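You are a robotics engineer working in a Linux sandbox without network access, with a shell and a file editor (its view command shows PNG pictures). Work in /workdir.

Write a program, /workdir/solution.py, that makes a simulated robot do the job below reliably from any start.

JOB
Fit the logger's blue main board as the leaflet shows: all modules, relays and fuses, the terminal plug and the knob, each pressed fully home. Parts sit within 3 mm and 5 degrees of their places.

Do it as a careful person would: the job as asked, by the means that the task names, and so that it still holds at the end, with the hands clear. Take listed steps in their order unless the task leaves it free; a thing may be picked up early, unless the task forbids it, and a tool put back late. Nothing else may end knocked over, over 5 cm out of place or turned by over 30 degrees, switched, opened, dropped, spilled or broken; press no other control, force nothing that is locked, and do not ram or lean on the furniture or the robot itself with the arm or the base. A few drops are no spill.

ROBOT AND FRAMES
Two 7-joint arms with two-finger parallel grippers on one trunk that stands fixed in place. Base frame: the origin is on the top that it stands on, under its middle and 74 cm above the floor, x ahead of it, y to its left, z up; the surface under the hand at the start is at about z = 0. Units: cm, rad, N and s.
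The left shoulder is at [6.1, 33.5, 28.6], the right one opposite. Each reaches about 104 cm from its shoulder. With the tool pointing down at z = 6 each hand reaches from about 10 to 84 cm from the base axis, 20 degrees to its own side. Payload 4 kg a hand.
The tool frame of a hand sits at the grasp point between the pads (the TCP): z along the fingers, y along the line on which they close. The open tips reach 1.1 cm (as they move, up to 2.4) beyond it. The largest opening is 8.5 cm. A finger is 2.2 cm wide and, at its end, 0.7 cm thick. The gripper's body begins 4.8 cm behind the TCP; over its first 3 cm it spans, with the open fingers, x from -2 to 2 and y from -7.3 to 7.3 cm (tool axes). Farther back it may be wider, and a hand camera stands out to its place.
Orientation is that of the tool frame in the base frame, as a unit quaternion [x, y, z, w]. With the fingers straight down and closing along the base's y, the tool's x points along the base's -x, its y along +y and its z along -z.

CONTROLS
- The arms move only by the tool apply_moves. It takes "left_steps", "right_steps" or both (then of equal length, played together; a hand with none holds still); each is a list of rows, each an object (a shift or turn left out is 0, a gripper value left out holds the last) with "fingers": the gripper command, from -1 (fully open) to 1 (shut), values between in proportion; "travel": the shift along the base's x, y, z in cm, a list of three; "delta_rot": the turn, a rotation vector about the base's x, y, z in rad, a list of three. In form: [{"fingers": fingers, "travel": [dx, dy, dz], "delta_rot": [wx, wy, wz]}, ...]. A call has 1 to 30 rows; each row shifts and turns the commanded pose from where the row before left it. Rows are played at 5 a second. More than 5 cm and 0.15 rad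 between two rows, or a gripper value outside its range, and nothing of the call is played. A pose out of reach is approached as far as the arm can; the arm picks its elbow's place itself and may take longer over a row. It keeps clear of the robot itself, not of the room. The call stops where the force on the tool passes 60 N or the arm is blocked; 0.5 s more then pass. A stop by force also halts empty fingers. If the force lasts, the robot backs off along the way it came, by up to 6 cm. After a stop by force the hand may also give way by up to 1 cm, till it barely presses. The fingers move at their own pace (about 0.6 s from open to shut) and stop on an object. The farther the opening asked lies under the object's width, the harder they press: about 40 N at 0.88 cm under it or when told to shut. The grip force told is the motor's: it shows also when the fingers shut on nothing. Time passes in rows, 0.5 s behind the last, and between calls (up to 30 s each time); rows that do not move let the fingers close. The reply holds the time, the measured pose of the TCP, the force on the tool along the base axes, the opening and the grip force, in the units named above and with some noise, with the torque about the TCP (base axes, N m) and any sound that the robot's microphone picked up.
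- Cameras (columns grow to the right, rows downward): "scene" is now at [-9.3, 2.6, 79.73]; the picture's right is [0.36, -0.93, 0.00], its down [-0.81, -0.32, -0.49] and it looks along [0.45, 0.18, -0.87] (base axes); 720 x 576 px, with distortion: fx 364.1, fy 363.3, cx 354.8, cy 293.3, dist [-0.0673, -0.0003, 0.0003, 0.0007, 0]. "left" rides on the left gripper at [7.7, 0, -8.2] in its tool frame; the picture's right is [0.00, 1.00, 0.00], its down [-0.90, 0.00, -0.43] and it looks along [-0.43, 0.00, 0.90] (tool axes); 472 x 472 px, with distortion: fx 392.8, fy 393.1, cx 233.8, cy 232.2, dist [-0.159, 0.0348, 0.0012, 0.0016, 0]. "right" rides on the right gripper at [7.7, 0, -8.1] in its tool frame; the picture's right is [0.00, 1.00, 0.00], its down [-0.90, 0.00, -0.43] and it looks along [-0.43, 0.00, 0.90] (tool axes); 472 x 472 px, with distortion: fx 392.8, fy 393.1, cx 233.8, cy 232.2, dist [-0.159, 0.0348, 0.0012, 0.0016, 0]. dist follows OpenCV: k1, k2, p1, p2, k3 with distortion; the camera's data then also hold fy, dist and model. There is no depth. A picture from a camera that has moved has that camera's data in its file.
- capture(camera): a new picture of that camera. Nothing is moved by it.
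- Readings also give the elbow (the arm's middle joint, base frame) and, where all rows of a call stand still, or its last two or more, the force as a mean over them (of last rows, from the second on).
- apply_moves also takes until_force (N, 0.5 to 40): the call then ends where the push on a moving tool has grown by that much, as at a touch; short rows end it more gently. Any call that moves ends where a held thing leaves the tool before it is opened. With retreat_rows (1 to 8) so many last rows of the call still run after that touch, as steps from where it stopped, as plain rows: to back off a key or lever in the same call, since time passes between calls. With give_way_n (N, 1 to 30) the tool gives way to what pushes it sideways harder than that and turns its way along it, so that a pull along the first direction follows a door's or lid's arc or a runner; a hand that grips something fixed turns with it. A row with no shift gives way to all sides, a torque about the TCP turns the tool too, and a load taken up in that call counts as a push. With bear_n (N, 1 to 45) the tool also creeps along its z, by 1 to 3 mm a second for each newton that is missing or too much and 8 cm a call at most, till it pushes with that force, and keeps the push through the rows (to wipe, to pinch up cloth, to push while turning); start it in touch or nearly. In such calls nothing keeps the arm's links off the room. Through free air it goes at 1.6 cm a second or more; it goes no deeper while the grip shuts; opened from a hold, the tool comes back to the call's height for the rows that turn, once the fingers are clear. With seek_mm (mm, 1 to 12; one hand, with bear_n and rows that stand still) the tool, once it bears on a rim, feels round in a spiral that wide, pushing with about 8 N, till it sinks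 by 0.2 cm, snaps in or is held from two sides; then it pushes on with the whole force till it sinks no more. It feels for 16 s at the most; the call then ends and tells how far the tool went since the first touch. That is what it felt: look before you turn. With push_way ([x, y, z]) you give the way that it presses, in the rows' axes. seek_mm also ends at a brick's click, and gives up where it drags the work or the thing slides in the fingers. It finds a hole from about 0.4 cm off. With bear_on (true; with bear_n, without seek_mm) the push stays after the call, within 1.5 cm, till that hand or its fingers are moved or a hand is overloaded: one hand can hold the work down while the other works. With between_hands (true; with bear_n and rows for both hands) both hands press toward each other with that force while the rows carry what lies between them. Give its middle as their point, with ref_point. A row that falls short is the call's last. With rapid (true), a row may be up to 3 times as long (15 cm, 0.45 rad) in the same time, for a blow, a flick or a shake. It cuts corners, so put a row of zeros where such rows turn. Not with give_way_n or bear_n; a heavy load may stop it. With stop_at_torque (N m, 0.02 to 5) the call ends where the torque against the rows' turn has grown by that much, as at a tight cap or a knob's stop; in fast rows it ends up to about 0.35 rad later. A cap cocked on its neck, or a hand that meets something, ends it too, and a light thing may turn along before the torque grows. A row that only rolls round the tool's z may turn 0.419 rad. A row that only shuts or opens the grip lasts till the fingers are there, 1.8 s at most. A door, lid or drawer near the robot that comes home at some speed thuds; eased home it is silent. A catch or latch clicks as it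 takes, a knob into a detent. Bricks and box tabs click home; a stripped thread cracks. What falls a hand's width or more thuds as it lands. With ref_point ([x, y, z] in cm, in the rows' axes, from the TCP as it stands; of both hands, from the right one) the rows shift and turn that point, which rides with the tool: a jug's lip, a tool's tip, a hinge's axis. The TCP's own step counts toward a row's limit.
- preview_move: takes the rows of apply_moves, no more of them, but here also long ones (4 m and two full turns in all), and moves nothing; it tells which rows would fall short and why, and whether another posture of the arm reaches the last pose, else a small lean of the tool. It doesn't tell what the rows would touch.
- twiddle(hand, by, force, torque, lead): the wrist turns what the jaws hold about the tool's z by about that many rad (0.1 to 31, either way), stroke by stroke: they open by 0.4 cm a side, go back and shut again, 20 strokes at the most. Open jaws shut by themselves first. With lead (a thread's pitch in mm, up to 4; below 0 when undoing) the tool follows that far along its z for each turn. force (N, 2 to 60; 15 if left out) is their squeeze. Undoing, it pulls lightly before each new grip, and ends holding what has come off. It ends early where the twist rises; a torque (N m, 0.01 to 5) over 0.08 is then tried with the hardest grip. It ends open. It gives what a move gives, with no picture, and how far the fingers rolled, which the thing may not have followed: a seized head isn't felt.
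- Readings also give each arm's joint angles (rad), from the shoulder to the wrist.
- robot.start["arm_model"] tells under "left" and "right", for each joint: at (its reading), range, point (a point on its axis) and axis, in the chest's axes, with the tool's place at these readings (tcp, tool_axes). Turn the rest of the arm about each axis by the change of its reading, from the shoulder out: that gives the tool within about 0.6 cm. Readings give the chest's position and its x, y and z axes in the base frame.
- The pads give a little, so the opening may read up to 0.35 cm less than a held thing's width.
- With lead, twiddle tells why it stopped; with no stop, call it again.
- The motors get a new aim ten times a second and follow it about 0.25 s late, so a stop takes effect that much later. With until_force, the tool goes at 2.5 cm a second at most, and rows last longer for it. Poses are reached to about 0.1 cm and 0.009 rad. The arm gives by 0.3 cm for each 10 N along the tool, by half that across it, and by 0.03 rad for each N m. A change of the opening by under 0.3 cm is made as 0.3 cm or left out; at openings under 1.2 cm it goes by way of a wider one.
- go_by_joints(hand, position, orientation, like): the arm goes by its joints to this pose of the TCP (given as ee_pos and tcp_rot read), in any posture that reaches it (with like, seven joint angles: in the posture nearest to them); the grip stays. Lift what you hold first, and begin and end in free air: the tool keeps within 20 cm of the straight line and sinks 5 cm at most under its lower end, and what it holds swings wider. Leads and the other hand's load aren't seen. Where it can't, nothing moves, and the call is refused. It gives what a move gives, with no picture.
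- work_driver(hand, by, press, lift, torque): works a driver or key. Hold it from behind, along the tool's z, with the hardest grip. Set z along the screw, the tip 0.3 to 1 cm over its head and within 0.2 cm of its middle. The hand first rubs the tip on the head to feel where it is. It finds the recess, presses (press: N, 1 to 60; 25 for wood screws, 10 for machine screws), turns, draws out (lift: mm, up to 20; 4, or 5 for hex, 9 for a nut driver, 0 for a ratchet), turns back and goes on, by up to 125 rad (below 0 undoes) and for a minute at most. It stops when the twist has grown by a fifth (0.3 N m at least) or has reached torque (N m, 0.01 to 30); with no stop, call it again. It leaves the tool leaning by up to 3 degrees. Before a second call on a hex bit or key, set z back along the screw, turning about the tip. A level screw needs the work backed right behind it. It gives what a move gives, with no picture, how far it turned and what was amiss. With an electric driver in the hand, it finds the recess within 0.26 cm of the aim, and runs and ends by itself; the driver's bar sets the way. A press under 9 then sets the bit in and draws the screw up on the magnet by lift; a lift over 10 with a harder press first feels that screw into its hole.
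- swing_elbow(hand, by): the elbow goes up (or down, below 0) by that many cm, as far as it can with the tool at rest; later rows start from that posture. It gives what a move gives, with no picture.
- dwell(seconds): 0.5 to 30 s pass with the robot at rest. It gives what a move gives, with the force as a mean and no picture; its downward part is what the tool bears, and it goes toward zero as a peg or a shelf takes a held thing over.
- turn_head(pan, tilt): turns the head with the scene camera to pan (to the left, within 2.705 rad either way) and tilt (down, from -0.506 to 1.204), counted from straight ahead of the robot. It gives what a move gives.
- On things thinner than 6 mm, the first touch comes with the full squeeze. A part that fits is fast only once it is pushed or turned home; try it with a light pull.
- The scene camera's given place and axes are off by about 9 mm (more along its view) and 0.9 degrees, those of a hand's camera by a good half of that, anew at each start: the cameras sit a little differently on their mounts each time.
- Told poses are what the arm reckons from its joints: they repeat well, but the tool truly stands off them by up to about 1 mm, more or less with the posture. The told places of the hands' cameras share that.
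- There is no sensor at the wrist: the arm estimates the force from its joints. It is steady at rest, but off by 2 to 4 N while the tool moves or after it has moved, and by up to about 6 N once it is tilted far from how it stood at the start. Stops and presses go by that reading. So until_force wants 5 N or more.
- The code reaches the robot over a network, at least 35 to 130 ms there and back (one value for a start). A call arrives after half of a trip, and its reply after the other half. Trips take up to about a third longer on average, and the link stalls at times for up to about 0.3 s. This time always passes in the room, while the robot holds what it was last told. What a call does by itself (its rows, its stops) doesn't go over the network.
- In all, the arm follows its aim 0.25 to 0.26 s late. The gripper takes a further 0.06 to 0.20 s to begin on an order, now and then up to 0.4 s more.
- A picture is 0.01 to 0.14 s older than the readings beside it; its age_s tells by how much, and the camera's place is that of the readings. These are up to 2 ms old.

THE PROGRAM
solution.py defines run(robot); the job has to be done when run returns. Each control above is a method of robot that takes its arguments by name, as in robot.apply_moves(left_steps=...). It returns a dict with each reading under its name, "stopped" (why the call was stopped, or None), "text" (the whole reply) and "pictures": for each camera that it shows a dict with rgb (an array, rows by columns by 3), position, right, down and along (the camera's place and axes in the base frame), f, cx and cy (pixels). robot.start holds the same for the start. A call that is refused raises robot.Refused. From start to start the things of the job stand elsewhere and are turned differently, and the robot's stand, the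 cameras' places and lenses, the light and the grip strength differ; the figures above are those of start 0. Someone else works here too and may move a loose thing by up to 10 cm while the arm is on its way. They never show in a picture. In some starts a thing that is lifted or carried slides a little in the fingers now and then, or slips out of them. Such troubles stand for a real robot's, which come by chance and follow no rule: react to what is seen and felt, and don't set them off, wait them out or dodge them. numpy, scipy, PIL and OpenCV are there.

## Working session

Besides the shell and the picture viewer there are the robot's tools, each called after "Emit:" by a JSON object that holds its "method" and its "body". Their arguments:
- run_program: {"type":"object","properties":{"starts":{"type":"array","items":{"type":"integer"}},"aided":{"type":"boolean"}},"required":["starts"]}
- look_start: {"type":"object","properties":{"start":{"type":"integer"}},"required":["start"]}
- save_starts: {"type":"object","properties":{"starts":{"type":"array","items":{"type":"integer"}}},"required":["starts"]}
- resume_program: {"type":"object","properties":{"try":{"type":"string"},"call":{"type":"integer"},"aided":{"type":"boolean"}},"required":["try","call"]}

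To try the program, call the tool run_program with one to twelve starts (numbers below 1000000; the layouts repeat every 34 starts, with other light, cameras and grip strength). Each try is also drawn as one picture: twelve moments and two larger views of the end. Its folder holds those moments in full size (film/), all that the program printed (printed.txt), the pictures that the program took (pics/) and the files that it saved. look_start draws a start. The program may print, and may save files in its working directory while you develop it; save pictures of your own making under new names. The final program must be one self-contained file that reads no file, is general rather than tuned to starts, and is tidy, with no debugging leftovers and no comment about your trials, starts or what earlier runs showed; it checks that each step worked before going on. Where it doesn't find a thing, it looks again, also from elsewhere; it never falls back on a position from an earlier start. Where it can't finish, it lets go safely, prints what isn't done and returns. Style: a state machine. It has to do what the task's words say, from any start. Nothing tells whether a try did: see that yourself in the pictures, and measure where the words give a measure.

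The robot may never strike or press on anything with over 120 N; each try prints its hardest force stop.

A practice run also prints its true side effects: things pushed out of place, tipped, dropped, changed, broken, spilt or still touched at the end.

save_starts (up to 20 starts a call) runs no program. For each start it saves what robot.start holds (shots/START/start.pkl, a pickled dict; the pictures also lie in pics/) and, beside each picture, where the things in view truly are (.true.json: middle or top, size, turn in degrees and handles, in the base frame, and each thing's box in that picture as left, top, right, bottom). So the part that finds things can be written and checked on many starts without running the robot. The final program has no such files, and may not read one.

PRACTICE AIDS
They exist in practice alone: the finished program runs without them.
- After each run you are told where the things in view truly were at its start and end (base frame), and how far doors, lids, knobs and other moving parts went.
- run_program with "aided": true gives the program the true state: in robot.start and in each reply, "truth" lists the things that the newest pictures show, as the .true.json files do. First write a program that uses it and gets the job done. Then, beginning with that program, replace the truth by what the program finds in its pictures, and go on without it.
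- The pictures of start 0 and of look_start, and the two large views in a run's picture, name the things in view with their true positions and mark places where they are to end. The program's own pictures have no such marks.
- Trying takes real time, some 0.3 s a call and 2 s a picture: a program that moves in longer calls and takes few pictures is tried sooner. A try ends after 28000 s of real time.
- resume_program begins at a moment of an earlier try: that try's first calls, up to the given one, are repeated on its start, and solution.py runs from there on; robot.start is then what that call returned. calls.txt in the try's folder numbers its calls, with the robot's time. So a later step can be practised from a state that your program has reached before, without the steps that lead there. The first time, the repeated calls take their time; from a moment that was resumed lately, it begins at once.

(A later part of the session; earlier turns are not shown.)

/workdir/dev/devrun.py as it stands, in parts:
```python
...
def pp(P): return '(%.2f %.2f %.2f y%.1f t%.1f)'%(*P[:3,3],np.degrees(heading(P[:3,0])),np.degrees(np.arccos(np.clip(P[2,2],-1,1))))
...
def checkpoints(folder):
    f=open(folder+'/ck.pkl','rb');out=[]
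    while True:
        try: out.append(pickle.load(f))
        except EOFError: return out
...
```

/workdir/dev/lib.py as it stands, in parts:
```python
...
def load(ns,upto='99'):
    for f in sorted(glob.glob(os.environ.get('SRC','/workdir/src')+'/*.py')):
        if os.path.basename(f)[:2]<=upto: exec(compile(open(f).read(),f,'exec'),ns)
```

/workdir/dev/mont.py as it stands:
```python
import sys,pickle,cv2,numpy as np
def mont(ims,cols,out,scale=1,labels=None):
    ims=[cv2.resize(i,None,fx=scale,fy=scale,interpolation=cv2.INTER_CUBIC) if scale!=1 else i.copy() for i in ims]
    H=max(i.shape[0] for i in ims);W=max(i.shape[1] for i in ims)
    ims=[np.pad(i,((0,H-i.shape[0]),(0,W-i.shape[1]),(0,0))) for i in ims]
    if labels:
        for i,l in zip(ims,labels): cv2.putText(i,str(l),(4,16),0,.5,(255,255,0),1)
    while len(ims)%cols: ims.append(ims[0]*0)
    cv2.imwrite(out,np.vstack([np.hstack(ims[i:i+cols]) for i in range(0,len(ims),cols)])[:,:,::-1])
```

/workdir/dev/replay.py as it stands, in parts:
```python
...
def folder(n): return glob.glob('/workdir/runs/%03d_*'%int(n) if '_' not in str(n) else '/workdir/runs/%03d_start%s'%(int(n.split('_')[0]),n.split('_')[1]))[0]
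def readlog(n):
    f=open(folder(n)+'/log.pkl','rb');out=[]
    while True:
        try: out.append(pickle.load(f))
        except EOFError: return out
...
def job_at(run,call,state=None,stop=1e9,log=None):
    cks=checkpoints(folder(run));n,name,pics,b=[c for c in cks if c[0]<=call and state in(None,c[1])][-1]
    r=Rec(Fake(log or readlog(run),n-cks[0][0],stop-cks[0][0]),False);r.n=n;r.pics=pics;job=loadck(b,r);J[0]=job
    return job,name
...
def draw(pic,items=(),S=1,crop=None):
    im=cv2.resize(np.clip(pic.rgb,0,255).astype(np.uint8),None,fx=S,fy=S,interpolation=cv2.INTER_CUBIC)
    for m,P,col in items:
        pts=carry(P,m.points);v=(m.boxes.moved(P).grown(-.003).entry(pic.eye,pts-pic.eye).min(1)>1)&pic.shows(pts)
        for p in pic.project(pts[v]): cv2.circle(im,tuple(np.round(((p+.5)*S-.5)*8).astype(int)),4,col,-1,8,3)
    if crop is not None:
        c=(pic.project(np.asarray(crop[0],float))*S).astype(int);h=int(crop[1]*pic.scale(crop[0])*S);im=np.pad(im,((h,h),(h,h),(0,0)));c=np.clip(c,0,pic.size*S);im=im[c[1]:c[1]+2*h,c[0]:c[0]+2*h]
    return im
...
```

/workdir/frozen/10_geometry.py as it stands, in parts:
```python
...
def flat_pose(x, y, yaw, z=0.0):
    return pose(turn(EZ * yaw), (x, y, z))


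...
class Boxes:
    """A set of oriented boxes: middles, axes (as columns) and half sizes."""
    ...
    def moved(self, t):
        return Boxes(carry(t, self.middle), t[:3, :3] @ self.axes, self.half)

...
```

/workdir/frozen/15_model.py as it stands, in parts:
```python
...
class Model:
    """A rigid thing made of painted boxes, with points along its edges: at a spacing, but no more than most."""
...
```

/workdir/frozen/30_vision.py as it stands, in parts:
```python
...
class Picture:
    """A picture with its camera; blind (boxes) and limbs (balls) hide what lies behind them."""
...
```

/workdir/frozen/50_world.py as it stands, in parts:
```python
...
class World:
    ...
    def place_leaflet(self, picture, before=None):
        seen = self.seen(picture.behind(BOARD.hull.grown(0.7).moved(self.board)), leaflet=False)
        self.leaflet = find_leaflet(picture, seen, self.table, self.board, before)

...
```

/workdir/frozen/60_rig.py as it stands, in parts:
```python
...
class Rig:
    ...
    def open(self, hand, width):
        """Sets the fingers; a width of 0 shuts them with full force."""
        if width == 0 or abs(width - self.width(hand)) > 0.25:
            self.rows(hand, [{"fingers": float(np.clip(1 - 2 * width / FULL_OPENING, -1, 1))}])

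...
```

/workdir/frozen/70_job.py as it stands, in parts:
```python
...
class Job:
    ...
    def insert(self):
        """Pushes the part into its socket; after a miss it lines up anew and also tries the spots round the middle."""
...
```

```bash
cd /workdir && cat src/40_arm.py && cat dev/devrun.py dev/hooks.py dev/use_dev.sh dev/build.py dev/res.sh dev/check.py dev/show.sh dev/replay.py dev/pics.py
```

```text
# ---------------------------------------------------------------------------- arms and routes

FULL_OPENING = 8.5
JOINT_MARGIN = 0.07
SWIVELS = np.linspace(-1.38, 1.38, 13)
RANDOM = np.random.default_rng(0)


def tip_reach(width):
    """How far the finger tips stand beyond the TCP at this opening."""
    return np.sqrt(5.715 ** 2 - (width / 2 - 0.6) ** 2) - 3.3


def finger_boxes(width, widest=None):
    """Pads and their backs in the tool frame; with widest, all that they sweep up to that opening."""
    inner, outer = width / 2, (widest or width) / 2
    tip, root = tip_reach(width), tip_reach(2 * outer) - 3.75
    return Boxes.of([(-x, x, side * (inner + y0), side * (outer + y1), root, tip - short)
                     for x, y0, y1, short in ((1.1, 0, 0.65, 0), (0.75, 0.65, 1.25, 0.65))
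                     for side in (-1, 1)])


def body_boxes(width):
    """The rest of the gripper with its cameras, in the tool frame."""
    half, root = width / 2, tip_reach(width) - 3.75
    knuckle = 6.2 + 0.17 * width
    return Boxes.of([(-1.45, 1.45, side * (half - 0.1), side * (half + 1.6), -5.0, root) for side in (-1, 1)]
                    + [(-1.4, 1.4, -half - 3.4, half + 3.4, -5.0, root - 0.6),
                       (-2.0, 2.0, -knuckle, knuckle, -9.6, -4.8),
                       (-3.8, 3.8, -3.8, 3.8, -17.0, -9.8),
                       (-5.7, -3.0, -1.6, 1.6, -12.2, -8.1),
                       (5.6, 10.0, -1.6, 1.6, -12.0, -8.0),
                       (3.0, 7.6, -4.7, 4.7, -17.2, -13.6)])


def hand_boxes(width, margin, finger_margin=None, widest=None):
    fingers = finger_boxes(width, widest).grown(margin if finger_margin is None else finger_margin)
    return Boxes.join([fingers, body_boxes(widest or width).grown(margin)])


def ball_chain(a, b, radius, count):
    return [(*(np.add(a, np.subtract(b, a) * k)), radius) for k in np.linspace(0, 1, count)]


MAST = Boxes.join([drum("black", 0, 0, 10.2, 0, 4.2)[1],
                   Boxes.of([(-3.5, 3.5, -3.5, 3.5, 0, 9), (-11.4, 8.4, -2.9, 2.9, 7.6, 10.9)]),
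                   Boxes.of([(-2.1, 2.1, -2.1, 2.1, z, z + 11) for z in range(0, 66, 11)])
                   .moved(pose(turn(EY * -0.253), (0, 0, 10)))])
HEAD = (-14, 0, 80, 9.0)

# Balls that cover an arm: (joint, next joint, share of the way between them, radius).
LIMBS = np.array([(1, 3, 0.0, 6.2)] + [(1, 3, k, 5.2) for k in np.linspace(0.14, 0.86, 6)]
                 + [(3, 5, 0.0, 6.4)] + [(3, 5, k, 4.6) for k in np.linspace(0.17, 0.83, 5)]
                 + [(5, 7, 0.0, 5.2), (5, 7, 0.16, 4.8), (5, 7, 0.3, 4.2), (5, 7, 0.42, 4.0)])
UPPER_ARM, WRIST = slice(0, 5), slice(12, None)


class Chain:
    """Kinematics of one arm; all methods work on many postures at once."""

    def __init__(self, model, chest):
        points = np.vstack([model["point"], model["tcp"]]) + chest
        axes, tool = np.array(model["axis"]), np.array(model["tool_axes"]).T
        for i, angle in enumerate(model["at"]):
            back = turn(-unit(axes[i]) * angle)
            points[i + 1:] = (points[i + 1:] - points[i]) @ back.T + points[i]
            axes[i + 1:], tool = axes[i + 1:] @ back.T, back @ tool
        self.points, self.axes, self.tool = points, np.round(axes), np.round(tool)
        self.low, self.high = np.array(model["range"]).T
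        self.shoulder = np.r_[points[0, :2], points[1, 2]]
        self.upper, self.fore, self.hand = np.diff(points[[1, 3, 5, 7], 2])
        self.column = np.array(ball_chain(self.shoulder * (1, 1, 0), self.shoulder - 7 * EZ, 4.9, 8))

    def forward(self, q):
        """Joint places (the last is the TCP), joint axes and tool poses."""
        q = np.atleast_2d(q)
        rotation = np.tile(np.eye(3), (len(q), 1, 1))
        places, axes = np.empty((len(q), 8, 3)), np.empty((len(q), 7, 3))
        places[:, 0] = self.points[0]
        for i, axis in enumerate(self.axes):
            k, angle = np.cross(np.eye(3), axis), q[:, i, None, None]
            axes[:, i] = rotation @ axis
            rotation = rotation @ (np.eye(3) + np.sin(angle) * k + (1 - np.cos(angle)) * (k @ k))
            places[:, i + 1] = places[:, i] + rotation @ (self.points[i + 1] - self.points[i])
        tools = np.tile(np.eye(4), (len(q), 1, 1))
        tools[:, :3, :3], tools[:, :3, 3] = rotation @ self.tool, places[:, 7]
        return places, axes, tools

    def tool_pose(self, q):
        return self.forward(q)[2][0]

    def balls(self, places):
        a, b = places[:, LIMBS[:, 0].astype(int)], places[:, LIMBS[:, 1].astype(int)]
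        return a + (b - a) * LIMBS[:, 2:3]

    def elbow_lift(self, places):
        """How far the elbow stands above the line from shoulder to wrist."""
        line, upper = unit(places[:, 5] - self.shoulder), places[:, 3] - self.shoulder
        return upper[:, 2] - (upper * line).sum(1) * line[:, 2]

    def slack(self, q):
        return np.minimum(q - self.low, self.high - q).min(-1) - JOINT_MARGIN

    def refine(self, q, target, rounds=3):
        """Moves postures onto tool poses by the least change; tells which of them arrive."""
        q = np.array(q, float, ndmin=2)
        for left in range(rounds, -1, -1):
            places, axes, tools = self.forward(q)
            swing = turn_vector(target[..., :3, :3] @ tools[:, :3, :3].transpose(0, 2, 1))
            error = np.hstack([target[..., :3, 3] - places[:, 7], 30 * swing])
            if left:
                rows = np.concatenate([np.cross(axes, places[:, 7:] - places[:, :7]), 30 * axes], 2)
                square = rows.transpose(0, 2, 1) @ rows + np.eye(6)
                q += (rows @ np.linalg.solve(square, error[:, :, None]))[:, :, 0]
        return q, (np.linalg.norm(error, axis=1) < 0.1) & (self.slack(q) > 0)

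    def postures(self, target):
        """Postures that put the tool at a pose, over elbow swivels and both kinds of shoulder and wrist."""
        wrist = target[:3, 3] - target[:3, 2] * self.hand - self.shoulder
        span = np.linalg.norm(wrist)
        bend = np.arccos(np.clip((span ** 2 - self.upper ** 2 - self.fore ** 2)
                                 / (2 * self.upper * self.fore), -1, 1))
        if not 0.25 < bend < self.high[3] - JOINT_MARGIN:
            return np.empty((0, 7))
        line = wrist / span
        along = (self.upper ** 2 - self.fore ** 2 + span ** 2) / (2 * span)
        up = unit(EZ - line * line[2])
        circle = np.outer(np.cos(SWIVELS), up) + np.outer(np.sin(SWIVELS), np.cross(line, up))
        elbow = line * along + np.sqrt(self.upper ** 2 - along ** 2) * circle
        upper, fore = unit(elbow), unit(wrist - elbow)
        hinge = unit(np.cross(upper, fore))
        shoulder_turn = np.stack([np.cross(hinge, upper), hinge, upper], 2)
        wrist_turn = np.stack([np.cross(hinge, fore), hinge, fore], 1) @ target[:3, :3] @ self.tool.T

        def angles(m, sign):
            return np.c_[np.arctan2(sign * m[:, 1, 2], sign * m[:, 0, 2]),
                         sign * np.arccos(np.clip(m[:, 2, 2], -1, 1)),
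                         np.arctan2(sign * m[:, 2, 1], -sign * m[:, 2, 0])]

        q = np.vstack([np.c_[angles(shoulder_turn, a), np.full(len(SWIVELS), bend), angles(wrist_turn, b)]
                       for a in (1, -1) for b in (1, -1)]) * self.axes.sum(1)
        q, arrived = self.refine(q, target)
        return q[arrived]

    def strain(self, q):
        """How awkward postures are: low elbow, joints near their ends, twisted or straight wrist."""
        elbow = self.forward(q)[0][:, 3, 2]
        return ((self.shoulder[2] + self.upper - elbow) * 0.04 + 4 * np.maximum(0.2 - self.slack(q), 0)
                + 0.6 * np.maximum(np.abs(q[:, 4]) - 1.6, 0) + 4 * np.maximum(0.35 - np.abs(q[:, 5]), 0)
                + 2 * np.maximum(0.6 - q[:, 3], 0))


class Space:
    """What one arm has to keep clear of: boxes for the room, balls for the rest of the robot."""

    ARM_MARGIN, BODY_MARGIN = 1.2, 0.8

    def __init__(self, chain, boxes, balls):
        self.chain, self.boxes = chain, boxes
        self.balls = np.vstack([balls, HEAD])
        self.large = boxes[boxes.corners()[:, :, 2].max(1) > 6]

    def hand_gap(self, tools, shape, enough=1.0):
        """For each tool pose, how far boxes in the tool frame stay from everything (at most enough)."""
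        tools = np.reshape(tools, (-1, 4, 4))
        rotations, origins = tools[:, :3, :3], tools[:, :3, 3]
        gap = self.boxes.clearance(tools, shape, enough)
        balls = np.vstack([self.balls, self.chain.column])
        local = (balls[:, :3] - origins[:, None]) @ rotations
        which, ball = np.nonzero(np.linalg.norm(local + 8 * EZ, axis=2) < 16 + balls[:, 3])
        if len(which):
            np.minimum.at(gap, which, shape.distance(local[which, ball]).min(1) - balls[ball, 3] - self.BODY_MARGIN)
        return gap

    def arm_gap(self, q, shape):
        """For each posture, how far the links stay from everything, and the hand from its own arm."""
        places, _, tools = self.chain.forward(q)
        middles, radii = self.chain.balls(places), LIMBS[:, 3]
        moving = middles[:, 2:]
        room = np.minimum(self.large.distance(moving.reshape(-1, 3)).min(1, initial=np.inf).reshape(len(places), -1),
                          moving[:, :, 2] - 3)
        gaps = [room - radii[2:] - self.ARM_MARGIN]
        for mine, size, theirs, other in ((middles, radii, self.balls[None, :, :3], self.balls[:, 3]),
                                          (middles[:, WRIST], radii[WRIST], self.chain.column[None, :, :3], 4.9),
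                                          (middles[:, WRIST], radii[WRIST], middles[:, UPPER_ARM], radii[UPPER_ARM])):
            square = ((mine ** 2).sum(2)[:, :, None] + (theirs ** 2).sum(2)[:, None]
                      - 2 * mine @ theirs.transpose(0, 2, 1))
            gaps.append((np.sqrt(np.abs(square)) - other).min(2) - size - self.ARM_MARGIN)
        local = (middles[:, UPPER_ARM] - places[:, 7:]) @ tools[:, :3, :3]
        gaps.append(shape.distance(local.reshape(-1, 3)).min(1).reshape(len(places), -1)
                    - radii[UPPER_ARM] - self.BODY_MARGIN)
        return np.hstack(gaps).min(1)

    def gap(self, q, shape):
        """For each posture, the least gap of hand and links (at most 1)."""
        return np.minimum(self.arm_gap(q, shape) + 0.7, self.hand_gap(self.chain.forward(q)[2], shape))

    def postures(self, tools, shape):
        """Postures at the first tool pose from which the arm can pass on to the others, with their strain."""
        first = self.chain.postures(tools[0])
        q, cost = first, np.zeros(len(first))
        for index, tool in enumerate(tools):
            if not len(q):
                break
            good = np.ones(len(q), bool)
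            if index:
                after, good = self.chain.refine(q, tool)
                q, good = after, good & (np.abs(after - q).max(1) < 0.7)
            gap = self.arm_gap(q, shape)
            good &= gap > 0
            cost = np.maximum(cost, self.chain.strain(q) + 0.3 * np.maximum(3 - gap, 0))
            first, q, cost = first[good], q[good], cost[good]
        return first, cost


def between(a, b, step):
    count = int(np.ceil(np.abs(b - a).max() / step)) + 1
    return np.linspace(a, b, max(count, 2))


class Router:
    """Finds joint waypoints from one posture to another that keep the hand between a floor and a ceiling."""

    ROOM = 0.8

    def __init__(self, space, shape, start, goal, floor, ceiling=np.inf):
        self.space, self.chain, self.shape, self.floor, self.ceiling = space, space.chain, shape, floor, ceiling
        self.ends = np.array([start, goal])
        self.wanting = np.maximum(self.ROOM + 0.1 - space.gap(self.ends, shape), 0)
        self.end_heights = shape.bottoms(self.chain.forward(self.ends)[2])

    def passable(self, q):
        """Postures need height and room all round, but near either end no more than that end has."""
        away = np.abs(q[:, None] - self.ends).max(2)
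        needed = self.ROOM - (self.wanting * (1.3 - away / (0.2 + 0.1 * self.wanting)).clip(0, 1)).max(1)
        floor = np.minimum(self.floor, (self.end_heights - 1 + 5 * away).min(1))
        places, _, tools = self.chain.forward(q)
        heights, upright = self.shape.bottoms(tools), (self.chain.elbow_lift(places) > 1) | (away.min(1) < 0.3)
        return (self.space.gap(q, self.shape) > needed) & (floor < heights) & (heights < self.ceiling) & upright

    def clear(self, a, b):
        line = between(a, b, 0.03)[1:]
        return self.passable(line[len(line) // 2 % 6::6]).all() and self.passable(line).all() \
            if len(line) > 6 else self.passable(line).all()

    def route(self, patience=400):
        """The waypoints after the start, or None."""
        start, goal = self.ends
        path = [start, goal] if self.clear(start, goal) else self.arch(start, goal) or self.grow(start, goal, patience)
        return path and self.shorten(path)[1:]

    def arch(self, start, goal):
        """Lets the tool travel straight, rising on the way only as far as it has to."""
        line = between(start, goal, 0.2)
        line = np.linspace(start, goal, max(len(line), 7))
        share = np.linspace(0, 1, len(line))[:, None]
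        tools = self.chain.forward(line)[2]
        straight = tools[0, :3, 3] + share * (tools[-1, :3, 3] - tools[0, :3, 3])
        for height in (0, 2, 5, 10, 20, 32):
            tools[:, :3, 3] = straight + height * EZ * np.minimum(4 * np.minimum(share, 1 - share), 1)
            q, arrived = self.chain.refine(line, tools, 6)
            path = [start, *q[1:-1][arrived[1:-1]], goal]
            if self.passable(np.array(path[1:])).all() and all(self.clear(*leg) for leg in zip(path, path[1:])):
                return path
        return None

    def grow(self, start, goal, patience):
        """Two random trees that grow toward each other."""
        trees = [([start], [None]), ([goal], [None])]
        for round_ in range(patience):
            spread = 0.3 + 1.2 * round_ / patience
            aim = start + RANDOM.random(7) * (goal - start) + RANDOM.normal(0, spread, 7)
            aim = np.clip(aim, self.chain.low + 2 * JOINT_MARGIN, self.chain.high - 2 * JOINT_MARGIN)
            tip = self.extend(trees[round_ % 2], aim, 0.6)
            if tip is not None:
                other = self.extend(trees[1 - round_ % 2], tip, np.inf)
                if other is not None and np.allclose(tip, other):
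                    return self.branch(trees[0])[::-1] + self.branch(trees[1])[1:]
        return None

    def extend(self, tree, aim, longest):
        nodes, parents = tree
        nearest = int(np.linalg.norm(np.array(nodes) - aim, axis=1).argmin())
        way = aim - nodes[nearest]
        line = between(nodes[nearest], nodes[nearest] + way * min(1, longest / max(np.abs(way).max(), 1e-9)), 0.04)[1:]
        done = 0
        while done < len(line):
            good = np.logical_and.accumulate(self.passable(line[done:done + 16]))
            done += good.sum()
< truncated lines 290-296 >
...s[-1]

    @staticmethod
    def branch(tree):
        nodes, parents = tree
        index, out = len(nodes) - 1, []
        while index is not None:
            out.append(nodes[index])
            index = parents[index]
        return out

    def shorten(self, path):
        out, at = [path[0]], 0
        while at < len(path) - 1:
            at = next((k for k in range(len(path) - 1, at + 1, -1) if self.clear(path[at], path[k])), at + 1)
            out.append(path[at])
        return out


def arm_balls(chain, q):
    """Balls that cover a whole arm with its hand."""
    places, _, tools = chain.forward(q)
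    return np.vstack([np.c_[chain.balls(places)[0], LIMBS[:, 3]], chain.column,
                      [(*carry(tools[0], (2, 0, -10)), 10.5), (*carry(tools[0], (0, 0, -2)), 7.0)]])


def parked(space):
    """A posture high up and out of the other arm's way, or None."""
    chain = space.chain
    q = np.array([(swing, lean, 0, bend, 0, 1.5, 0) for swing in np.linspace(-1.2, 1.2, 13)
                  for lean in (0.12, 0.3) for bend in (0.5, 0.8)])
    tools, shape = chain.forward(q)[2], hand_boxes(FULL_OPENING, 3.0)
    outward = (tools[:, 1, 3] - chain.shoulder[1]) * np.sign(chain.shoulder[1])
    cost = np.abs(outward - 25) + 30 * q[:, 1] - 5 * q[:, 3] + 10 * np.maximum(2 - space.arm_gap(q, shape), 0)
    good = space.gap(q, shape) > 0.7
    return q[good][cost[good].argmin()] if good.any() else None
"""dev wrapper: logs states, records replies (log.pkl), checkpoints; replay offline with dev/replay.py"""
import sys,os,pickle,time,io,traceback,re,json
sys.path.insert(0,'/workdir/dev')
import lib;lib.load(globals())
np.set_printoptions(precision=2,suppress=True,linewidth=220)
NAMES={'display module':'display','controller module':'controller','red driver module':'driver','purple shunt module':'shunt','orange relay':'relay','red blade fuse':'red fuse','blue blade fuse':'blue fuse','green terminal plug':'plug','silver knob':'knob','fuse stand':'stand','blue main board':'board','logger leaflet':'leaflet'}
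KN={id(v):k for k,v in KINDS.items()};KN[id(BOARD_KIND)]='board'
def nm(k): return KN[id(k)]
def pp(P): return '(%.2f %.2f %.2f y%.1f t%.1f)'%(*P[:3,3],np.degrees(heading(P[:3,0])),np.degrees(np.arccos(np.clip(P[2,2],-1,1))))
class Rec:
    """wraps the robot"""
    def __init__(s,r,keep=True):
        s.r=r;s.start=r.start;s.Refused=r.Refused;s.n=0;s.pics=0;s.t=r.start.get('time',0);s.truth={};s.f=open('log.pkl','wb') if keep else None;s.put(('start',{},r.start));s.real=0
    def put(s,x):
        if s.f: pickle.dump(x,s.f);s.f.flush()
    def __getattr__(s,name):
        def f(**kw):
            s.n+=1;t0=time.time()
            try: o=getattr(s.r,name)(**kw)
            except s.Refused as e: s.put((name,kw,str(e)));raise
            finally: s.real+=time.time()-t0
            o=dict(o);s.put((name,kw,o));s.t=o.get('time',s.t);s.pics=s.n if name=='capture' else s.pics
            if o.get('stopped'): print('     #%d %s STOP %s'%(s.n,name,o['stopped'].replace('the force on the tool changed by as much as was asked','FORCE').replace("; the commanded pose now lies on the row's line, as far along as the tool got",'')[:200]))
            if o.get('heard'): print('     #%d heard %s'%(s.n,o['heard']))
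            if name=='capture' and o.get('truth'): s.truth=o['truth']
            return o
        return f
class P(pickle.Pickler):
    def persistent_id(s,o):
        if isinstance(o,Kind): return nm(o)
        if isinstance(o,Rec): return 'robot'
def loadck(b,robot):
    class U(pickle.Unpickler):
        def persistent_load(s,k): return robot if k=='robot' else BOARD_KIND if k=='board' else KINDS[k]
    return U(io.BytesIO(b)).load()
def after(cls,name,fn):
    old=getattr(cls,name) if cls else globals()[name]
    def new(*a,**k):
        r=old(*a,**k);fn(r,*a,**k);return r
    if cls: setattr(cls,name,new)
    else: globals()[name]=new
J=[None]
def rec(): return J[0].rig.robot
def tru(kind,place):
    c=carry(place,kind.model.middle);T=[t for t in rec().truth if NAMES.get(t['name'])==nm(kind)]
    if not T: return ''
    t=min(T,key=lambda t:np.linalg.norm(t['centre']-c));return ' TRUE d%s y%.0f t%.0f'%(c-t['centre'],t['yaw'],t['tilt'])
exec(open('/workdir/dev/hooks.py').read())
STATES=['survey','calibrate','take_stock','next_step','find','inspect','plan','pick','carry','set_down','insert','press','verify','recover','final_check','finish']
STATES+=[n for n in EXTRA_STATES if hasattr(Job,n)]
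CK=[]
def wrap(name):
    old=getattr(Job,name)
    def new(s):
        r=s.rig.robot;J[0]=s
        print('[%s] step %s #%d pic %d t %.0f real %.0f (robot %.0f)'%(name,s.step,r.n,r.pics,r.t,time.time()-T0,r.real),flush=True)
        if r.f:
            tb=s.world.table
            if tb is not None: pics=tb.__dict__.pop('pictures',None)
            b=io.BytesIO();P(b).dump(s)
            if tb is not None and pics: tb.pictures=pics
            pickle.dump((r.n,name,r.pics,b.getvalue()),open('ck.pkl','ab'))
        try: return old(s)
        except Setback as e: print('  !! SETBACK in %s step %s #%d: %s'%(name,s.step,r.n,str(e)[:200]));SB.append((s.step,name,str(e)[:50]));raise
    new.__name__=name;setattr(Job,name,new)
SB=[]
for n in STATES: wrap(n)
T0=time.time()
job_run=run
def summary(r):
    print('SUMMARY calls %d pics %d t %.0f real %.0f (robot %.0f) fitted %d setbacks %s'%(r.n,r.pics,r.t,time.time()-T0,r.real,len(J[0].world.fitted),' '.join('%s:%s:%s;'%(a,b,c[-22:]) for a,b,c in SB[:14])))
def run(robot):
    global T0;T0=time.time();SB.clear()
    r=Rec(robot)
    try: job_run(r)
    except Exception: traceback.print_exc(file=sys.stdout)
    summary(r)
def checkpoints(folder):
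    f=open(folder+'/ck.pkl','rb');out=[]
    while True:
        try: out.append(pickle.load(f))
        except EOFError: return out
def resume(robot,folder,call,state=None,edit=None):
    n,name,pics,b=[c for c in checkpoints(folder) if c[0]==call and state in(None,c[1])][0]
    r=Rec(robot);r.n=n;r.pics=pics;job=loadck(b,r);J[0]=job
    if edit: edit(job)
    job.survey=getattr(job,name) if name!='survey' else job.survey
    try: job.run()
    except Exception: traceback.print_exc(file=sys.stdout)
    summary(r)
def attach(robot,folder,call,state=None):
    n,name,pics,b=[c for c in checkpoints('/workdir/runs/'+folder) if c[0]==call and state in(None,c[1])][0]
    r=Rec(robot);r.n=n;r.pics=pics;job=loadck(b,r);J[0]=job
    return job,name
def true_of(name,near=None):
    T=[t for t in rec().truth if NAMES.get(t['name'])==name]
    return None if not T else T[0] if near is None else min(T,key=lambda t:np.linalg.norm(t['centre']-near))
EXTRA_STATES=['line_up','approach']
def sg(s): return 'g%.1f q%.2f s%.2f n%d sc%.2f'%(s.gain,s.quality,s.fit.support,s.fit.count,s.score)
after(World,'place_board',lambda r,w,p:print('   board',r and (pp(r.place),sg(r),tru(BOARD_KIND,r.place))))
after(World,'place_leaflet',lambda r,w,p,b=None:print('   leaflet',w.leaflet is not None and pp(w.leaflet)) if w.leaflet is not b else None)
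after(None,'calibrate',lambda r,p,f,b,pr:print('   calib sup %.2f'%f[-1].support,difference(r[0],np.eye(4))*(1,1,1,57,57,57),pp(r[1])))
_obs=World.observe
def observe(w,p,busy=None):
    old=list(w.loose);t=time.time();_obs(w,p,busy)
    for x in w.loose:
        if x not in old: print('   + %s %s%s pic %d'%(nm(x.kind),pp(x.place),tru(x.kind,x.place),rec().pics))
    for x in old:
        if x not in w.loose: print('   - %s %s%s pic %d'%(nm(x.kind),pp(x.place),tru(x.kind,x.place),rec().pics))
World.observe=observe
after(World,'measure',lambda r,w,part,p:print('   measure %s %s %s lead %.2f%s pic %d'%(nm(part.kind),pp(r[0].place),sg(r[0]),r[1],tru(part.kind,r[0].place),rec().pics)))
after(World,'settle',lambda r,w,part,*a:print('   settle',part.where,pp(part.place),tru(part.kind,part.place)))
after(World,'confirm',lambda r,w,part,p:print('   confirm',r,pp(part.place),tru(part.kind,part.place),'pic',rec().pics))
after(World,'sight_board',lambda r,w,p:print('   sight_board',None if r is None else difference(inverse(w.board)@r,np.eye(4))*(1,1,1,57,57,57),'sup %.2f n %d'%(LAST[0].support,LAST[0].count)))
after(World,'height_over_seat',lambda r,w,step,p,*a:print('   height',step,r if r is None else '%.2f'%r,' | '.join('%.2f '%(x.place-w.seat(step))[2,3]+sg(x) for x in EXM[-3:]),'pic',rec().pics))
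EXM=[]
after(None,'examine',lambda r,*a,**k:EXM.__setitem__(slice(None),EXM[-2:]+[r]))
LAST=[None]
after(None,'fit_pose',lambda r,*a,**k:LAST.__setitem__(0,r))
def tl(T): return '%d%s'%(np.degrees(np.arccos(np.clip(-T[2,2],-1,1)))+.5,'' if abs(T[2,0])<.05 else 'h' if T[2,0]>0 else 'l')
after(Planner,'plan',lambda m,pl,st,*a:print('   plan',m and '%s w%.2f %s>%s %s %s cost %.1f'%(m.hand,m.width,tl(st.place@m.grip),tl(m.end.place@m.grip),m.end.where,pp(m.end.place),m.cost)))
def rows_log(r,rig,hand,rows,**k):
    j=J[0];s=''
    if j.mover.hold and j.move and j.mover.held_place()[2,3]-j.move.end.place[2,3]<2.2 and np.linalg.norm((j.mover.held_place()-j.move.end.place)[:2,3])<1:
        e=j.move.end.place;print('     #%d rel'%rec().n,difference(inverse(e)@j.mover.held_place(),np.eye(4))*(1,1,1,57,57,57),'F',rig.reply[hand+'_contact_force'],'w',rig.width(hand),'%.0fN'%k['until_force'] if k else '')
    elif len(rows)==1 and rows[0].get('fingers')==1: print('     #%d shut w %.2f F %s'%(rec().n,rig.width(hand),rig.reply[hand+'_contact_force']))
after(Rig,'rows',rows_log)

def tin(tool,place,model):
    c=carry(place,model.middle);T=[t for t in rec().truth if NAMES.get(t['name'])==nm(J[0].kind)]
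    if not T: return ''
    t=min(T,key=lambda t:np.linalg.norm(t['centre']-c));return 'TRUE d%s y%.0f/%.0f t%.0f/%.0f'%(c-t['centre'],t['yaw'],np.degrees(heading(place[:3,0])),t['tilt'],np.degrees(np.arccos(np.clip(place[2,2],-1,1))))
def dd(r,tool,place,model): return difference(inverse(tool)@r.place,inverse(tool)@place,carry(inverse(tool)@place,model.middle))*(1,1,1,57,57,57)
after(None,'fit_held',lambda r,p,m,tool,place:print('   held',dd(r,tool,place,m),'sup %.2f n %d pic %d'%(r.support,r.count,rec().pics),tin(tool,r.place,m)))
after(None,'fit_gripped',lambda r,p,m,tool,place:print('   gripped',dd(r[0],tool,place,m),'sup %.2f n %d marks %d pic %d'%(r[0].support,r[0].count,len(r[1].points),rec().pics),tin(tool,r[0].place,m)))
rm -rf /workdir/frozen; cp -r /workdir/src /workdir/frozen
printf 'import sys,os\nos.environ["SRC"]="/workdir/frozen"\nsys.path.insert(0,"/workdir/dev")\nfrom devrun import run\n' > /workdir/solution.py
import glob
parts=[open(f).read().rstrip('\n') for f in sorted(glob.glob('/workdir/src/*.py'))]
open('/workdir/solution.py','w').write(parts[0]+'\n\n'+'\n\n\n'.join(parts[1:])+'\n')
#!/bin/sh
# res.sh RUNFOLDER CALL STATE ["python edit lines"]
rm -rf /workdir/frozen; cp -r /workdir/src /workdir/frozen
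cat > /workdir/solution.py <<X
import sys,os;sys.path.insert(0,'/workdir/dev');os.environ['SRC']='/workdir/frozen'
from devrun import *
import devrun
def edit(job):
    for k,v in World().__dict__.items(): job.world.__dict__.setdefault(k,v)
    $4
def run(robot):
    devrun.T0=time.time();resume(robot,'/workdir/runs/$1',$2,'$3',edit)
X
"""check.py RUN: setbacks and the last lines of each start of a run"""
import sys,glob,re
for d in sorted(glob.glob('/workdir/runs/%03d_*'%int(sys.argv[1]))):
    L=open(d+'/printed.txt').read().split('\n');print(d)
    for l in L:
        if 'SETBACK' in l or 'Error' in l or 'fitted' in l[:12] or l.startswith('All') or 'could not' in l: print('  ',l.strip()[:150])
    print('   rims',sum('rim'==l.strip() for l in L),'presses',sum(l.startswith('[press') for l in L),'set_downs',sum(l.startswith('[set_down') for l in L),[l[:70] for l in L if l.startswith('SUMM')])
#!/bin/sh
grep -v '^   [+-] \|^\[find\|^\[next\|^\[carry\|^\[pick\|^   height\|FORCE$\|^\[recover' runs/$1/printed.txt | sed 's/ t [0-9]* real.*//' | cut -c1-${2:-150}
"""replay.py RUN CALL [STATE]: runs the Job from a checkpoint on the recorded replies"""
import sys,glob;sys.path.insert(0,'/workdir/dev')
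from devrun import *
import devrun
from mont import mont
def folder(n): return glob.glob('/workdir/runs/%03d_*'%int(n) if '_' not in str(n) else '/workdir/runs/%03d_start%s'%(int(n.split('_')[0]),n.split('_')[1]))[0]
def readlog(n):
    f=open(folder(n)+'/log.pkl','rb');out=[]
    while True:
        try: out.append(pickle.load(f))
        except EOFError: return out
class Diverged(BaseException): pass
class Fake:
    class Refused(Exception): pass
    def __init__(s,log,n,stop=1e9): s.log=log;s.n=n;s.start=log[0][2];s.stop=stop
    def __getattr__(s,name):
        def f(**kw):
            s.n+=1
            if s.n>=len(s.log) or s.n>s.stop or s.log[s.n][0]!=name: raise Diverged(s.n,name)
            if isinstance(s.log[s.n][2],str): raise s.Refused(s.log[s.n][2])
            return s.log[s.n][2]
        return f
def job_at(run,call,state=None,stop=1e9,log=None):
    cks=checkpoints(folder(run));n,name,pics,b=[c for c in cks if c[0]<=call and state in(None,c[1])][-1]
    r=Rec(Fake(log or readlog(run),n-cks[0][0],stop-cks[0][0]),False);r.n=n;r.pics=pics;job=loadck(b,r);J[0]=job
    return job,name
PICS=[]
after(Rig,'picture',lambda r,*a:PICS.append(r))
def play(run,call,stop=1e9,state=None,log=None):
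    job,name=job_at(run,call,state,stop,log)
    if name!='survey': job.survey=getattr(job,name)
    try: job.run()
    except Diverged as e: print('diverged',e)
    return job
def draw(pic,items=(),S=1,crop=None):
    im=cv2.resize(np.clip(pic.rgb,0,255).astype(np.uint8),None,fx=S,fy=S,interpolation=cv2.INTER_CUBIC)
    for m,P,col in items:
        pts=carry(P,m.points);v=(m.boxes.moved(P).grown(-.003).entry(pic.eye,pts-pic.eye).min(1)>1)&pic.shows(pts)
        for p in pic.project(pts[v]): cv2.circle(im,tuple(np.round(((p+.5)*S-.5)*8).astype(int)),4,col,-1,8,3)
    if crop is not None:
        c=(pic.project(np.asarray(crop[0],float))*S).astype(int);h=int(crop[1]*pic.scale(crop[0])*S);im=np.pad(im,((h,h),(h,h),(0,0)));c=np.clip(c,0,pic.size*S);im=im[c[1]:c[1]+2*h,c[0]:c[0]+2*h]
    return im
if __name__=='__main__': play(sys.argv[1],int(sys.argv[2]),int(sys.argv[3]) if len(sys.argv)>3 else 1e9)
"""pics.py RUN "range(a,b)" [scale cols]: montage of the pictures of these call numbers"""
import sys,glob,cv2,pickle,os;sys.path.insert(0,'/workdir/dev')
from mont import mont
import numpy as np
n=sys.argv[1];d=glob.glob('/workdir/runs/%03d_*'%int(n) if '_' not in str(n) else '/workdir/runs/%03d_start%s'%(int(n.split('_')[0]),n.split('_')[1]))[0];sel=eval(sys.argv[2]);f=open(d+'/log.pkl','rb');n=pickle.load(open(d+'/ck.pkl','rb'))[0];ims=[];lab=[]
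while n<=max(sel):
    try: name,kw,o=pickle.load(f)
    except EOFError: break
    if name=='capture' and n in sel: ims.append(np.clip(o['pictures'][kw['camera']]['rgb']*1.15,0,255).astype(np.uint8));lab.append('%d %s'%(n,kw['camera']))
    n+=1
mont(ims,min(len(ims),int(sys.argv[4]) if len(sys.argv)>4 else 4),'/workdir/viz/a.png',float(sys.argv[3]) if len(sys.argv)>3 else .7,lab)
```

```bash
cd /workdir && cat dev/t_room.py dev/lib.py dev/sub.py dev/t_sides.py dev/t_plan.py; ls dev runs | head -120 | tr '\n' ' '
```

```text
import sys,pickle,time;sys.path.insert(0,'/workdir/dev')
import lib;lib.load(globals(),'49')
from mont import mont
from t_search import outline
np.set_printoptions(precision=2,suppress=True,linewidth=170)
ALL=pickle.load(open('/workdir/dev/allt.pkl','rb'))
def true(n,key):
    t=[t for t in ALL[n] if key in t['name']][0];return flat_pose(*t['centre'][:2],np.radians(t['yaw']))
ims=[];lab=[];out={}
for n in eval(sys.argv[1]):
    s=pickle.load(open('/workdir/shots/%d/start.pkl'%n,'rb'));t0=time.time()
    pic=Picture(s['pictures']['scene']);tb=Table([pic]);hid=np.zeros(pic.size[::-1],np.uint8)
    paint_balls(hid,pic,MAST[:-8]+(0,0,0,1),1)
    for h in('left','right'):
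        C=Chain(s['arm_model'][h],np.array(s['chest position']));P,_,T=C.forward(s[h+'_joint angles'])
        paint_balls(hid,pic,np.vstack([np.c_[C.balls(P)[0],LIMBS[:,3]],C.column])+(0,0,0,1),1);paint_boxes(hid,pic,hand_boxes(8.5,1).moved(T[0]),1)
    seen=(hid==0)&tb.mask(pic,1.5);ev=Evidence(pic,seen);t1=time.time()
    b=max((search([ev],BOARD_KIND,p) for p in ev.seeds(BOARD_KIND,1.8,2)),key=lambda s:s.gain);t2=time.time()
    h2=np.zeros_like(hid);paint_boxes(h2,pic,BOARD.hull.grown(.7).moved(b.place),1)
    L=find_leaflet(pic,seen&(h2==0),tb,b.place);t3=time.time()
    d=lambda a,b:difference(a,b,b[:3,3])[[0,1,5]]*(1,1,57.3)
    W=tb.walls(L);out[n]=(tb.place,tb.half,W)
    print(n,'half',tb.half,'board',d(b.place,true(n,'main board')),'g %.0f q %.2f s %.2f'%(b.gain,b.quality,b.support),'leaf',L if L is None else d(L,true(n,'leaflet')),len(W),W.distance([(6,33,30),(6,-33,30)]).min(1),'%.1f %.1f %.1f'%(t1-t0,t2-t1,t3-t2))
    im=np.clip(pic.rgb*np.where(seen,1,.5)[...,None],0,255).astype(np.uint8);outline(im,pic,BOARD,b.place,(255,255,0))
    if L is not None: cv2.polylines(im,[np.rint(pic.project(carry(L@LEAFLET_FACE,[(-21,0,0),(21,0,0),(21,33,0),(-21,33,0)]))).astype(np.int32)],True,(255,0,0))
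    ims.append(im);lab.append(n)
mont(ims[:12],4,'/workdir/viz/a.png',.7,lab)
pickle.dump({k:(v[0],v[1],(v[2].middle,v[2].axes,v[2].half)) for k,v in out.items()},open('/workdir/dev/tables.pkl','wb'))
import glob,os
def load(ns,upto='99'):
    for f in sorted(glob.glob(os.environ.get('SRC','/workdir/src')+'/*.py')):
        if os.path.basename(f)[:2]<=upto: exec(compile(open(f).read(),f,'exec'),ns)
def sub(f,a,b):
    f='/workdir/'+f;s=open(f).read();assert s.count(a)==1,(f,a,s.count(a));open(f,'w').write(s.replace(a,b))
from t_plan import *
for step,(name,x,y) in enumerate(STEPS):
    if step in(5,7): continue
    k=KINDS[name]
    for up in k.sides:
        w,C,P=setup(int(sys.argv[1]))
        for i in range(step+1):
            w.loose.remove([t for t in w.loose if t.kind is KINDS[STEPS[i][0]]][0])
            if i<step: w.fitted.add(i)
        th=Thing(k,k.model.laid(turn(EZ*1.)@lifting(up),22,-12));w.loose.append(th)
        print(name,up.round(2).tolist(),solve(w,C,P,th,step),flush=True)
import sys,pickle,time;sys.path.insert(0,'/workdir/dev')
import lib;lib.load(globals(),'59')
np.set_printoptions(precision=1,suppress=True,linewidth=170)
ALL=pickle.load(open('/workdir/dev/allt.pkl','rb'));TB=pickle.load(open('/workdir/dev/tables.pkl','rb'))
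NAMES={'display module':'display','controller module':'controller','red driver module':'driver','purple shunt module':'shunt','orange relay':'relay','red blade fuse':'red fuse','blue blade fuse':'blue fuse','green terminal plug':'plug','silver knob':'knob','fuse stand':'stand'}
def setup(n):
    s=pickle.load(open('/workdir/shots/%d/start.pkl'%n,'rb'));w=World();w.table=Table.__new__(Table);w.table.place,w.table.half=TB[n][:2];w.walls=Boxes(*TB[n][2])
    for t in ALL[n]:
        F=flat_pose(*t['centre'][:2],np.radians(t['yaw']))
        if 'leaflet' in t['name']: w.leaflet=F
        elif 'board' in t['name']: w.board=F
        else:
            k=KINDS[NAMES[t['name']]];w.loose.append(Thing(k,k.model.laid(F[:3,:3]@turn(EX*np.radians(t['tilt'])),*t['centre'][:2])))
    C={h:Chain(s['arm_model'][h],np.array(s['chest position'])) for h in('left','right')}
    P={h:parked(Space(C[h],w.obstacles(),np.empty((0,4)))) for h in C}
    return w,C,P
O={'left':'right','right':'left'}
def solve(w,C,P,th,step):
    out=[];t0=time.time()
    for k in range(5):
        sp={h:Space(C[h],w.obstacles(th),arm_balls(C[O[h]],P[O[h]])) for h in C}
        m=Planner(th.kind,sp,P,w.table).plan(Station(th.place),w.goals(step))
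        if m is None: out.append('FAIL');break
        a,b=th.place@m.grip,m.end.place@m.grip;tl=lambda T:'%d%s'%(np.degrees(np.arccos(np.clip(-T[2,2],-1,1)))+.5,'' if abs(T[2,0])<.05 else 'h' if T[2,0]>0 else 'l')
        out.append('%s%s>%s%s%s:%.1f'%(m.hand[0].upper(),tl(a),tl(b),m.end.where[0],'' if m.end.place[2,2]>.9 else '_',m.cost));th.place=m.end.place
        if m.end.where=='board': break
    else: out.append('FAIL loop')
    return ' '.join(out)+(' (%.0fs)'%(time.time()-t0) if time.time()-t0>5 else '')
if __name__=='__main__':
  for n in eval(sys.argv[1]):
    w,C,P=setup(n);line=[]
    for step,(name,x,y) in enumerate(STEPS):
        c=[t for t in w.loose if t.kind is KINDS[name]]
        if c: line.append(name[:4]+' '+solve(w,C,P,c[0],step));w.loose.remove(c[0])
        w.fitted.add(step)
    print(n,[P[h][[0,1,3]] for h in P],' | '.join(line),flush=True)
dev: __pycache__ allt.pkl ba.pkl ba.py base.py board.pkl board2.pkl build.py check.py colours.py devrun.py dims.py exp1.py fitboard.py fitparts.py gather.py hooks.py kin0.py lib.py map.py meas.py mk_boardset.py mk_heldset.py mont.py ov.py ov.txt parts.pkl pics.py replay.py res.sh shapes.py show.sh showlog.py sub.py t_a.py t_board.py t_cal.py t_grid.py t_held.py t_home.py t_plan.py t_q.py t_room.py t_search.py t_sides.py t_track.py tables.pkl use_dev.sh zero.py  runs: 002_start1 004_start1 005_start1 006_start1 007_start7 008_start7 009_start4 010_start4 011_start4 012_start4 013_start4 014_start4 015_start0 015_start1 016_start0 017_start0 017_start1 017_start2 018_start0 
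```

```bash
cd /workdir && export OMP_NUM_THREADS=1 OPENBLAS_NUM_THREADS=1 && cat > dev/t_a.py <<'X'
import sys;sys.path.insert(0,'/workdir/dev')
from replay import *
ims=[]
for run in ('17_0','17_1','17_2'):
    log=readlog(run);cks=checkpoints(folder(run));n=[c[0] for c in cks if c[1]=='take_stock'][0]
    job,_=job_at(run,n,log=log);w=job.world
    o=log[n][2];pic=Picture(o['pictures']['scene'],job.rig.mounts['scene'])
    t=[t for t in o['truth'] if 'leaflet' in t['name']][0];T=flat_pose(*t['centre'][:2],np.radians(t['yaw']))
    old=w.leaflet;w.place_leaflet(pic);print(run,pp(T),pp(old),pp(w.leaflet))
    M=Model([('white',Boxes.of([(-21,21,0,33,-.1,0)]).moved(LEAFLET_FACE))],.5,200)
    ims.append(draw(pic,[(M,T,(255,0,0)),(M,w.leaflet,(255,255,0))],2,(T[:3,3]+12*EZ,38)))
mont([cv2.resize(i,(640,640)) for i in ims],3,'/workdir/viz/a.png',1)
X
python3 dev/t_a.py
```

```text
Traceback (most recent call last):
  File "/workdir/dev/t_a.py", line 8, in <module>
    t=[t for t in o['truth'] if 'leaflet' in t['name']][0];T=flat_pose(*t['centre'][:2],np.radians(t['yaw']))
      ~~~~~~~~~~~~~~~~~~~~~~~~~~~~~~~~~~~~~~~~~~~~~~~~~^^^
IndexError: list index out of range
```

View /workdir/viz/a.png

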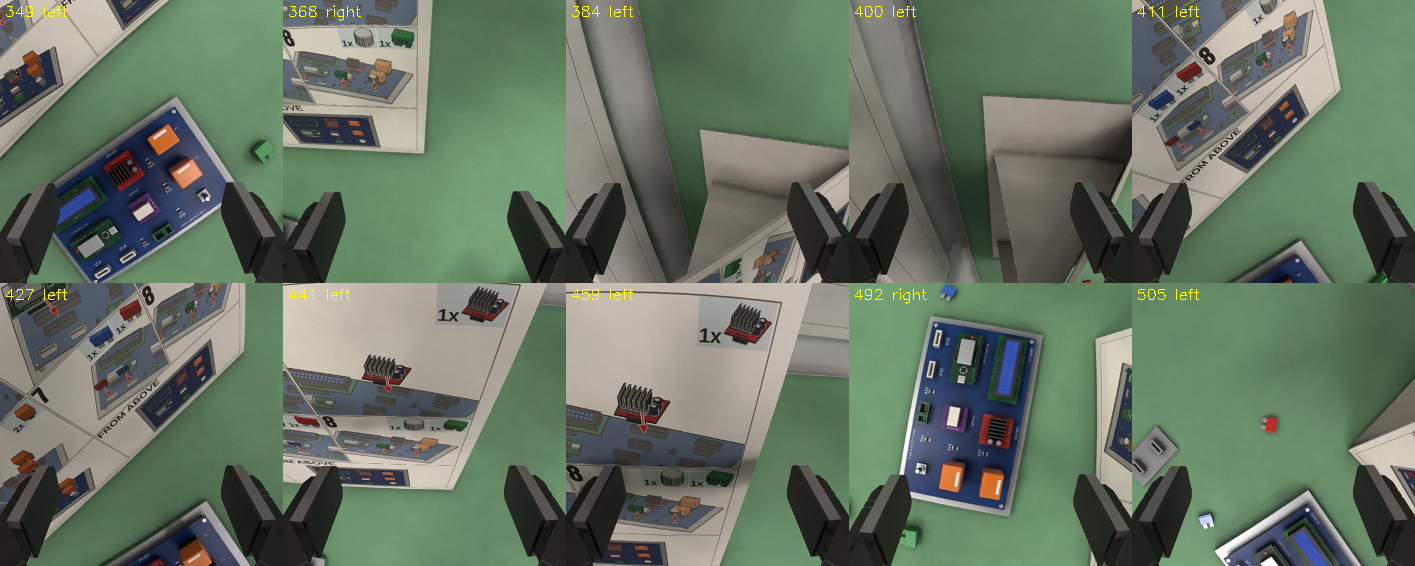

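```bash
cd /workdir && export OMP_NUM_THREADS=1 OPENBLAS_NUM_THREADS=1 && cat > dev/t_a.py <<'X'
import sys;sys.path.insert(0,'/workdir/dev')
from replay import *
ims=[];ALL=pickle.load(open('/workdir/dev/allt.pkl','rb'))
for run in ('17_0','17_1','17_2'):
    log=readlog(run);cks=checkpoints(folder(run));n=[c[0] for c in cks if c[1]=='take_stock'][0]
    job,_=job_at(run,n,log=log);w=job.world
    o=log[n][2];pic=Picture(o['pictures']['scene'],job.rig.mounts['scene'])
    t=[t for t in ALL[int(run[3:])] if 'leaflet' in t['name']][0];T=flat_pose(*t['centre'][:2],np.radians(t['yaw']))
    old=w.leaflet;w.place_leaflet(pic);print(run,pp(T),pp(old),pp(w.leaflet),t['size'])
    M=Model([('white',Boxes.of([(-21,21,0,33,-.1,0)]).moved(LEAFLET_FACE))],.5,200)
    ims.append(draw(pic,[(M,T,(255,0,0)),(M,w.leaflet,(255,255,0))],2,(T[:3,3]+12*EZ,38)))
mont([cv2.resize(i,(600,600)) for i in ims],3,'/workdir/viz/a.png',1)
X
python3 dev/t_a.py
```

```text
   leaflet (52.00 1.50 0.00 y-138.2 t0.0)
17_0 (51.60 1.30 0.00 y-137.0 t0.0) (53.50 2.00 0.00 y-137.1 t0.0) (52.00 1.50 0.00 y-138.2 t0.0) [42.0, 19.3, 26.5]
   leaflet (50.00 -17.00 0.00 y-89.6 t0.0)
17_1 (50.40 -16.90 0.00 y-89.0 t0.0) (50.00 -17.50 0.00 y-90.3 t0.0) (50.00 -17.00 0.00 y-89.6 t0.0) [42.0, 19.3, 26.5]
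   leaflet (54.00 7.00 0.00 y-88.0 t0.0)
17_2 (54.00 6.70 0.00 y-88.0 t0.0) (54.00 7.00 0.00 y-88.3 t0.0) (54.00 7.00 0.00 y-88.0 t0.0) [42.0, 19.3, 26.5]
```

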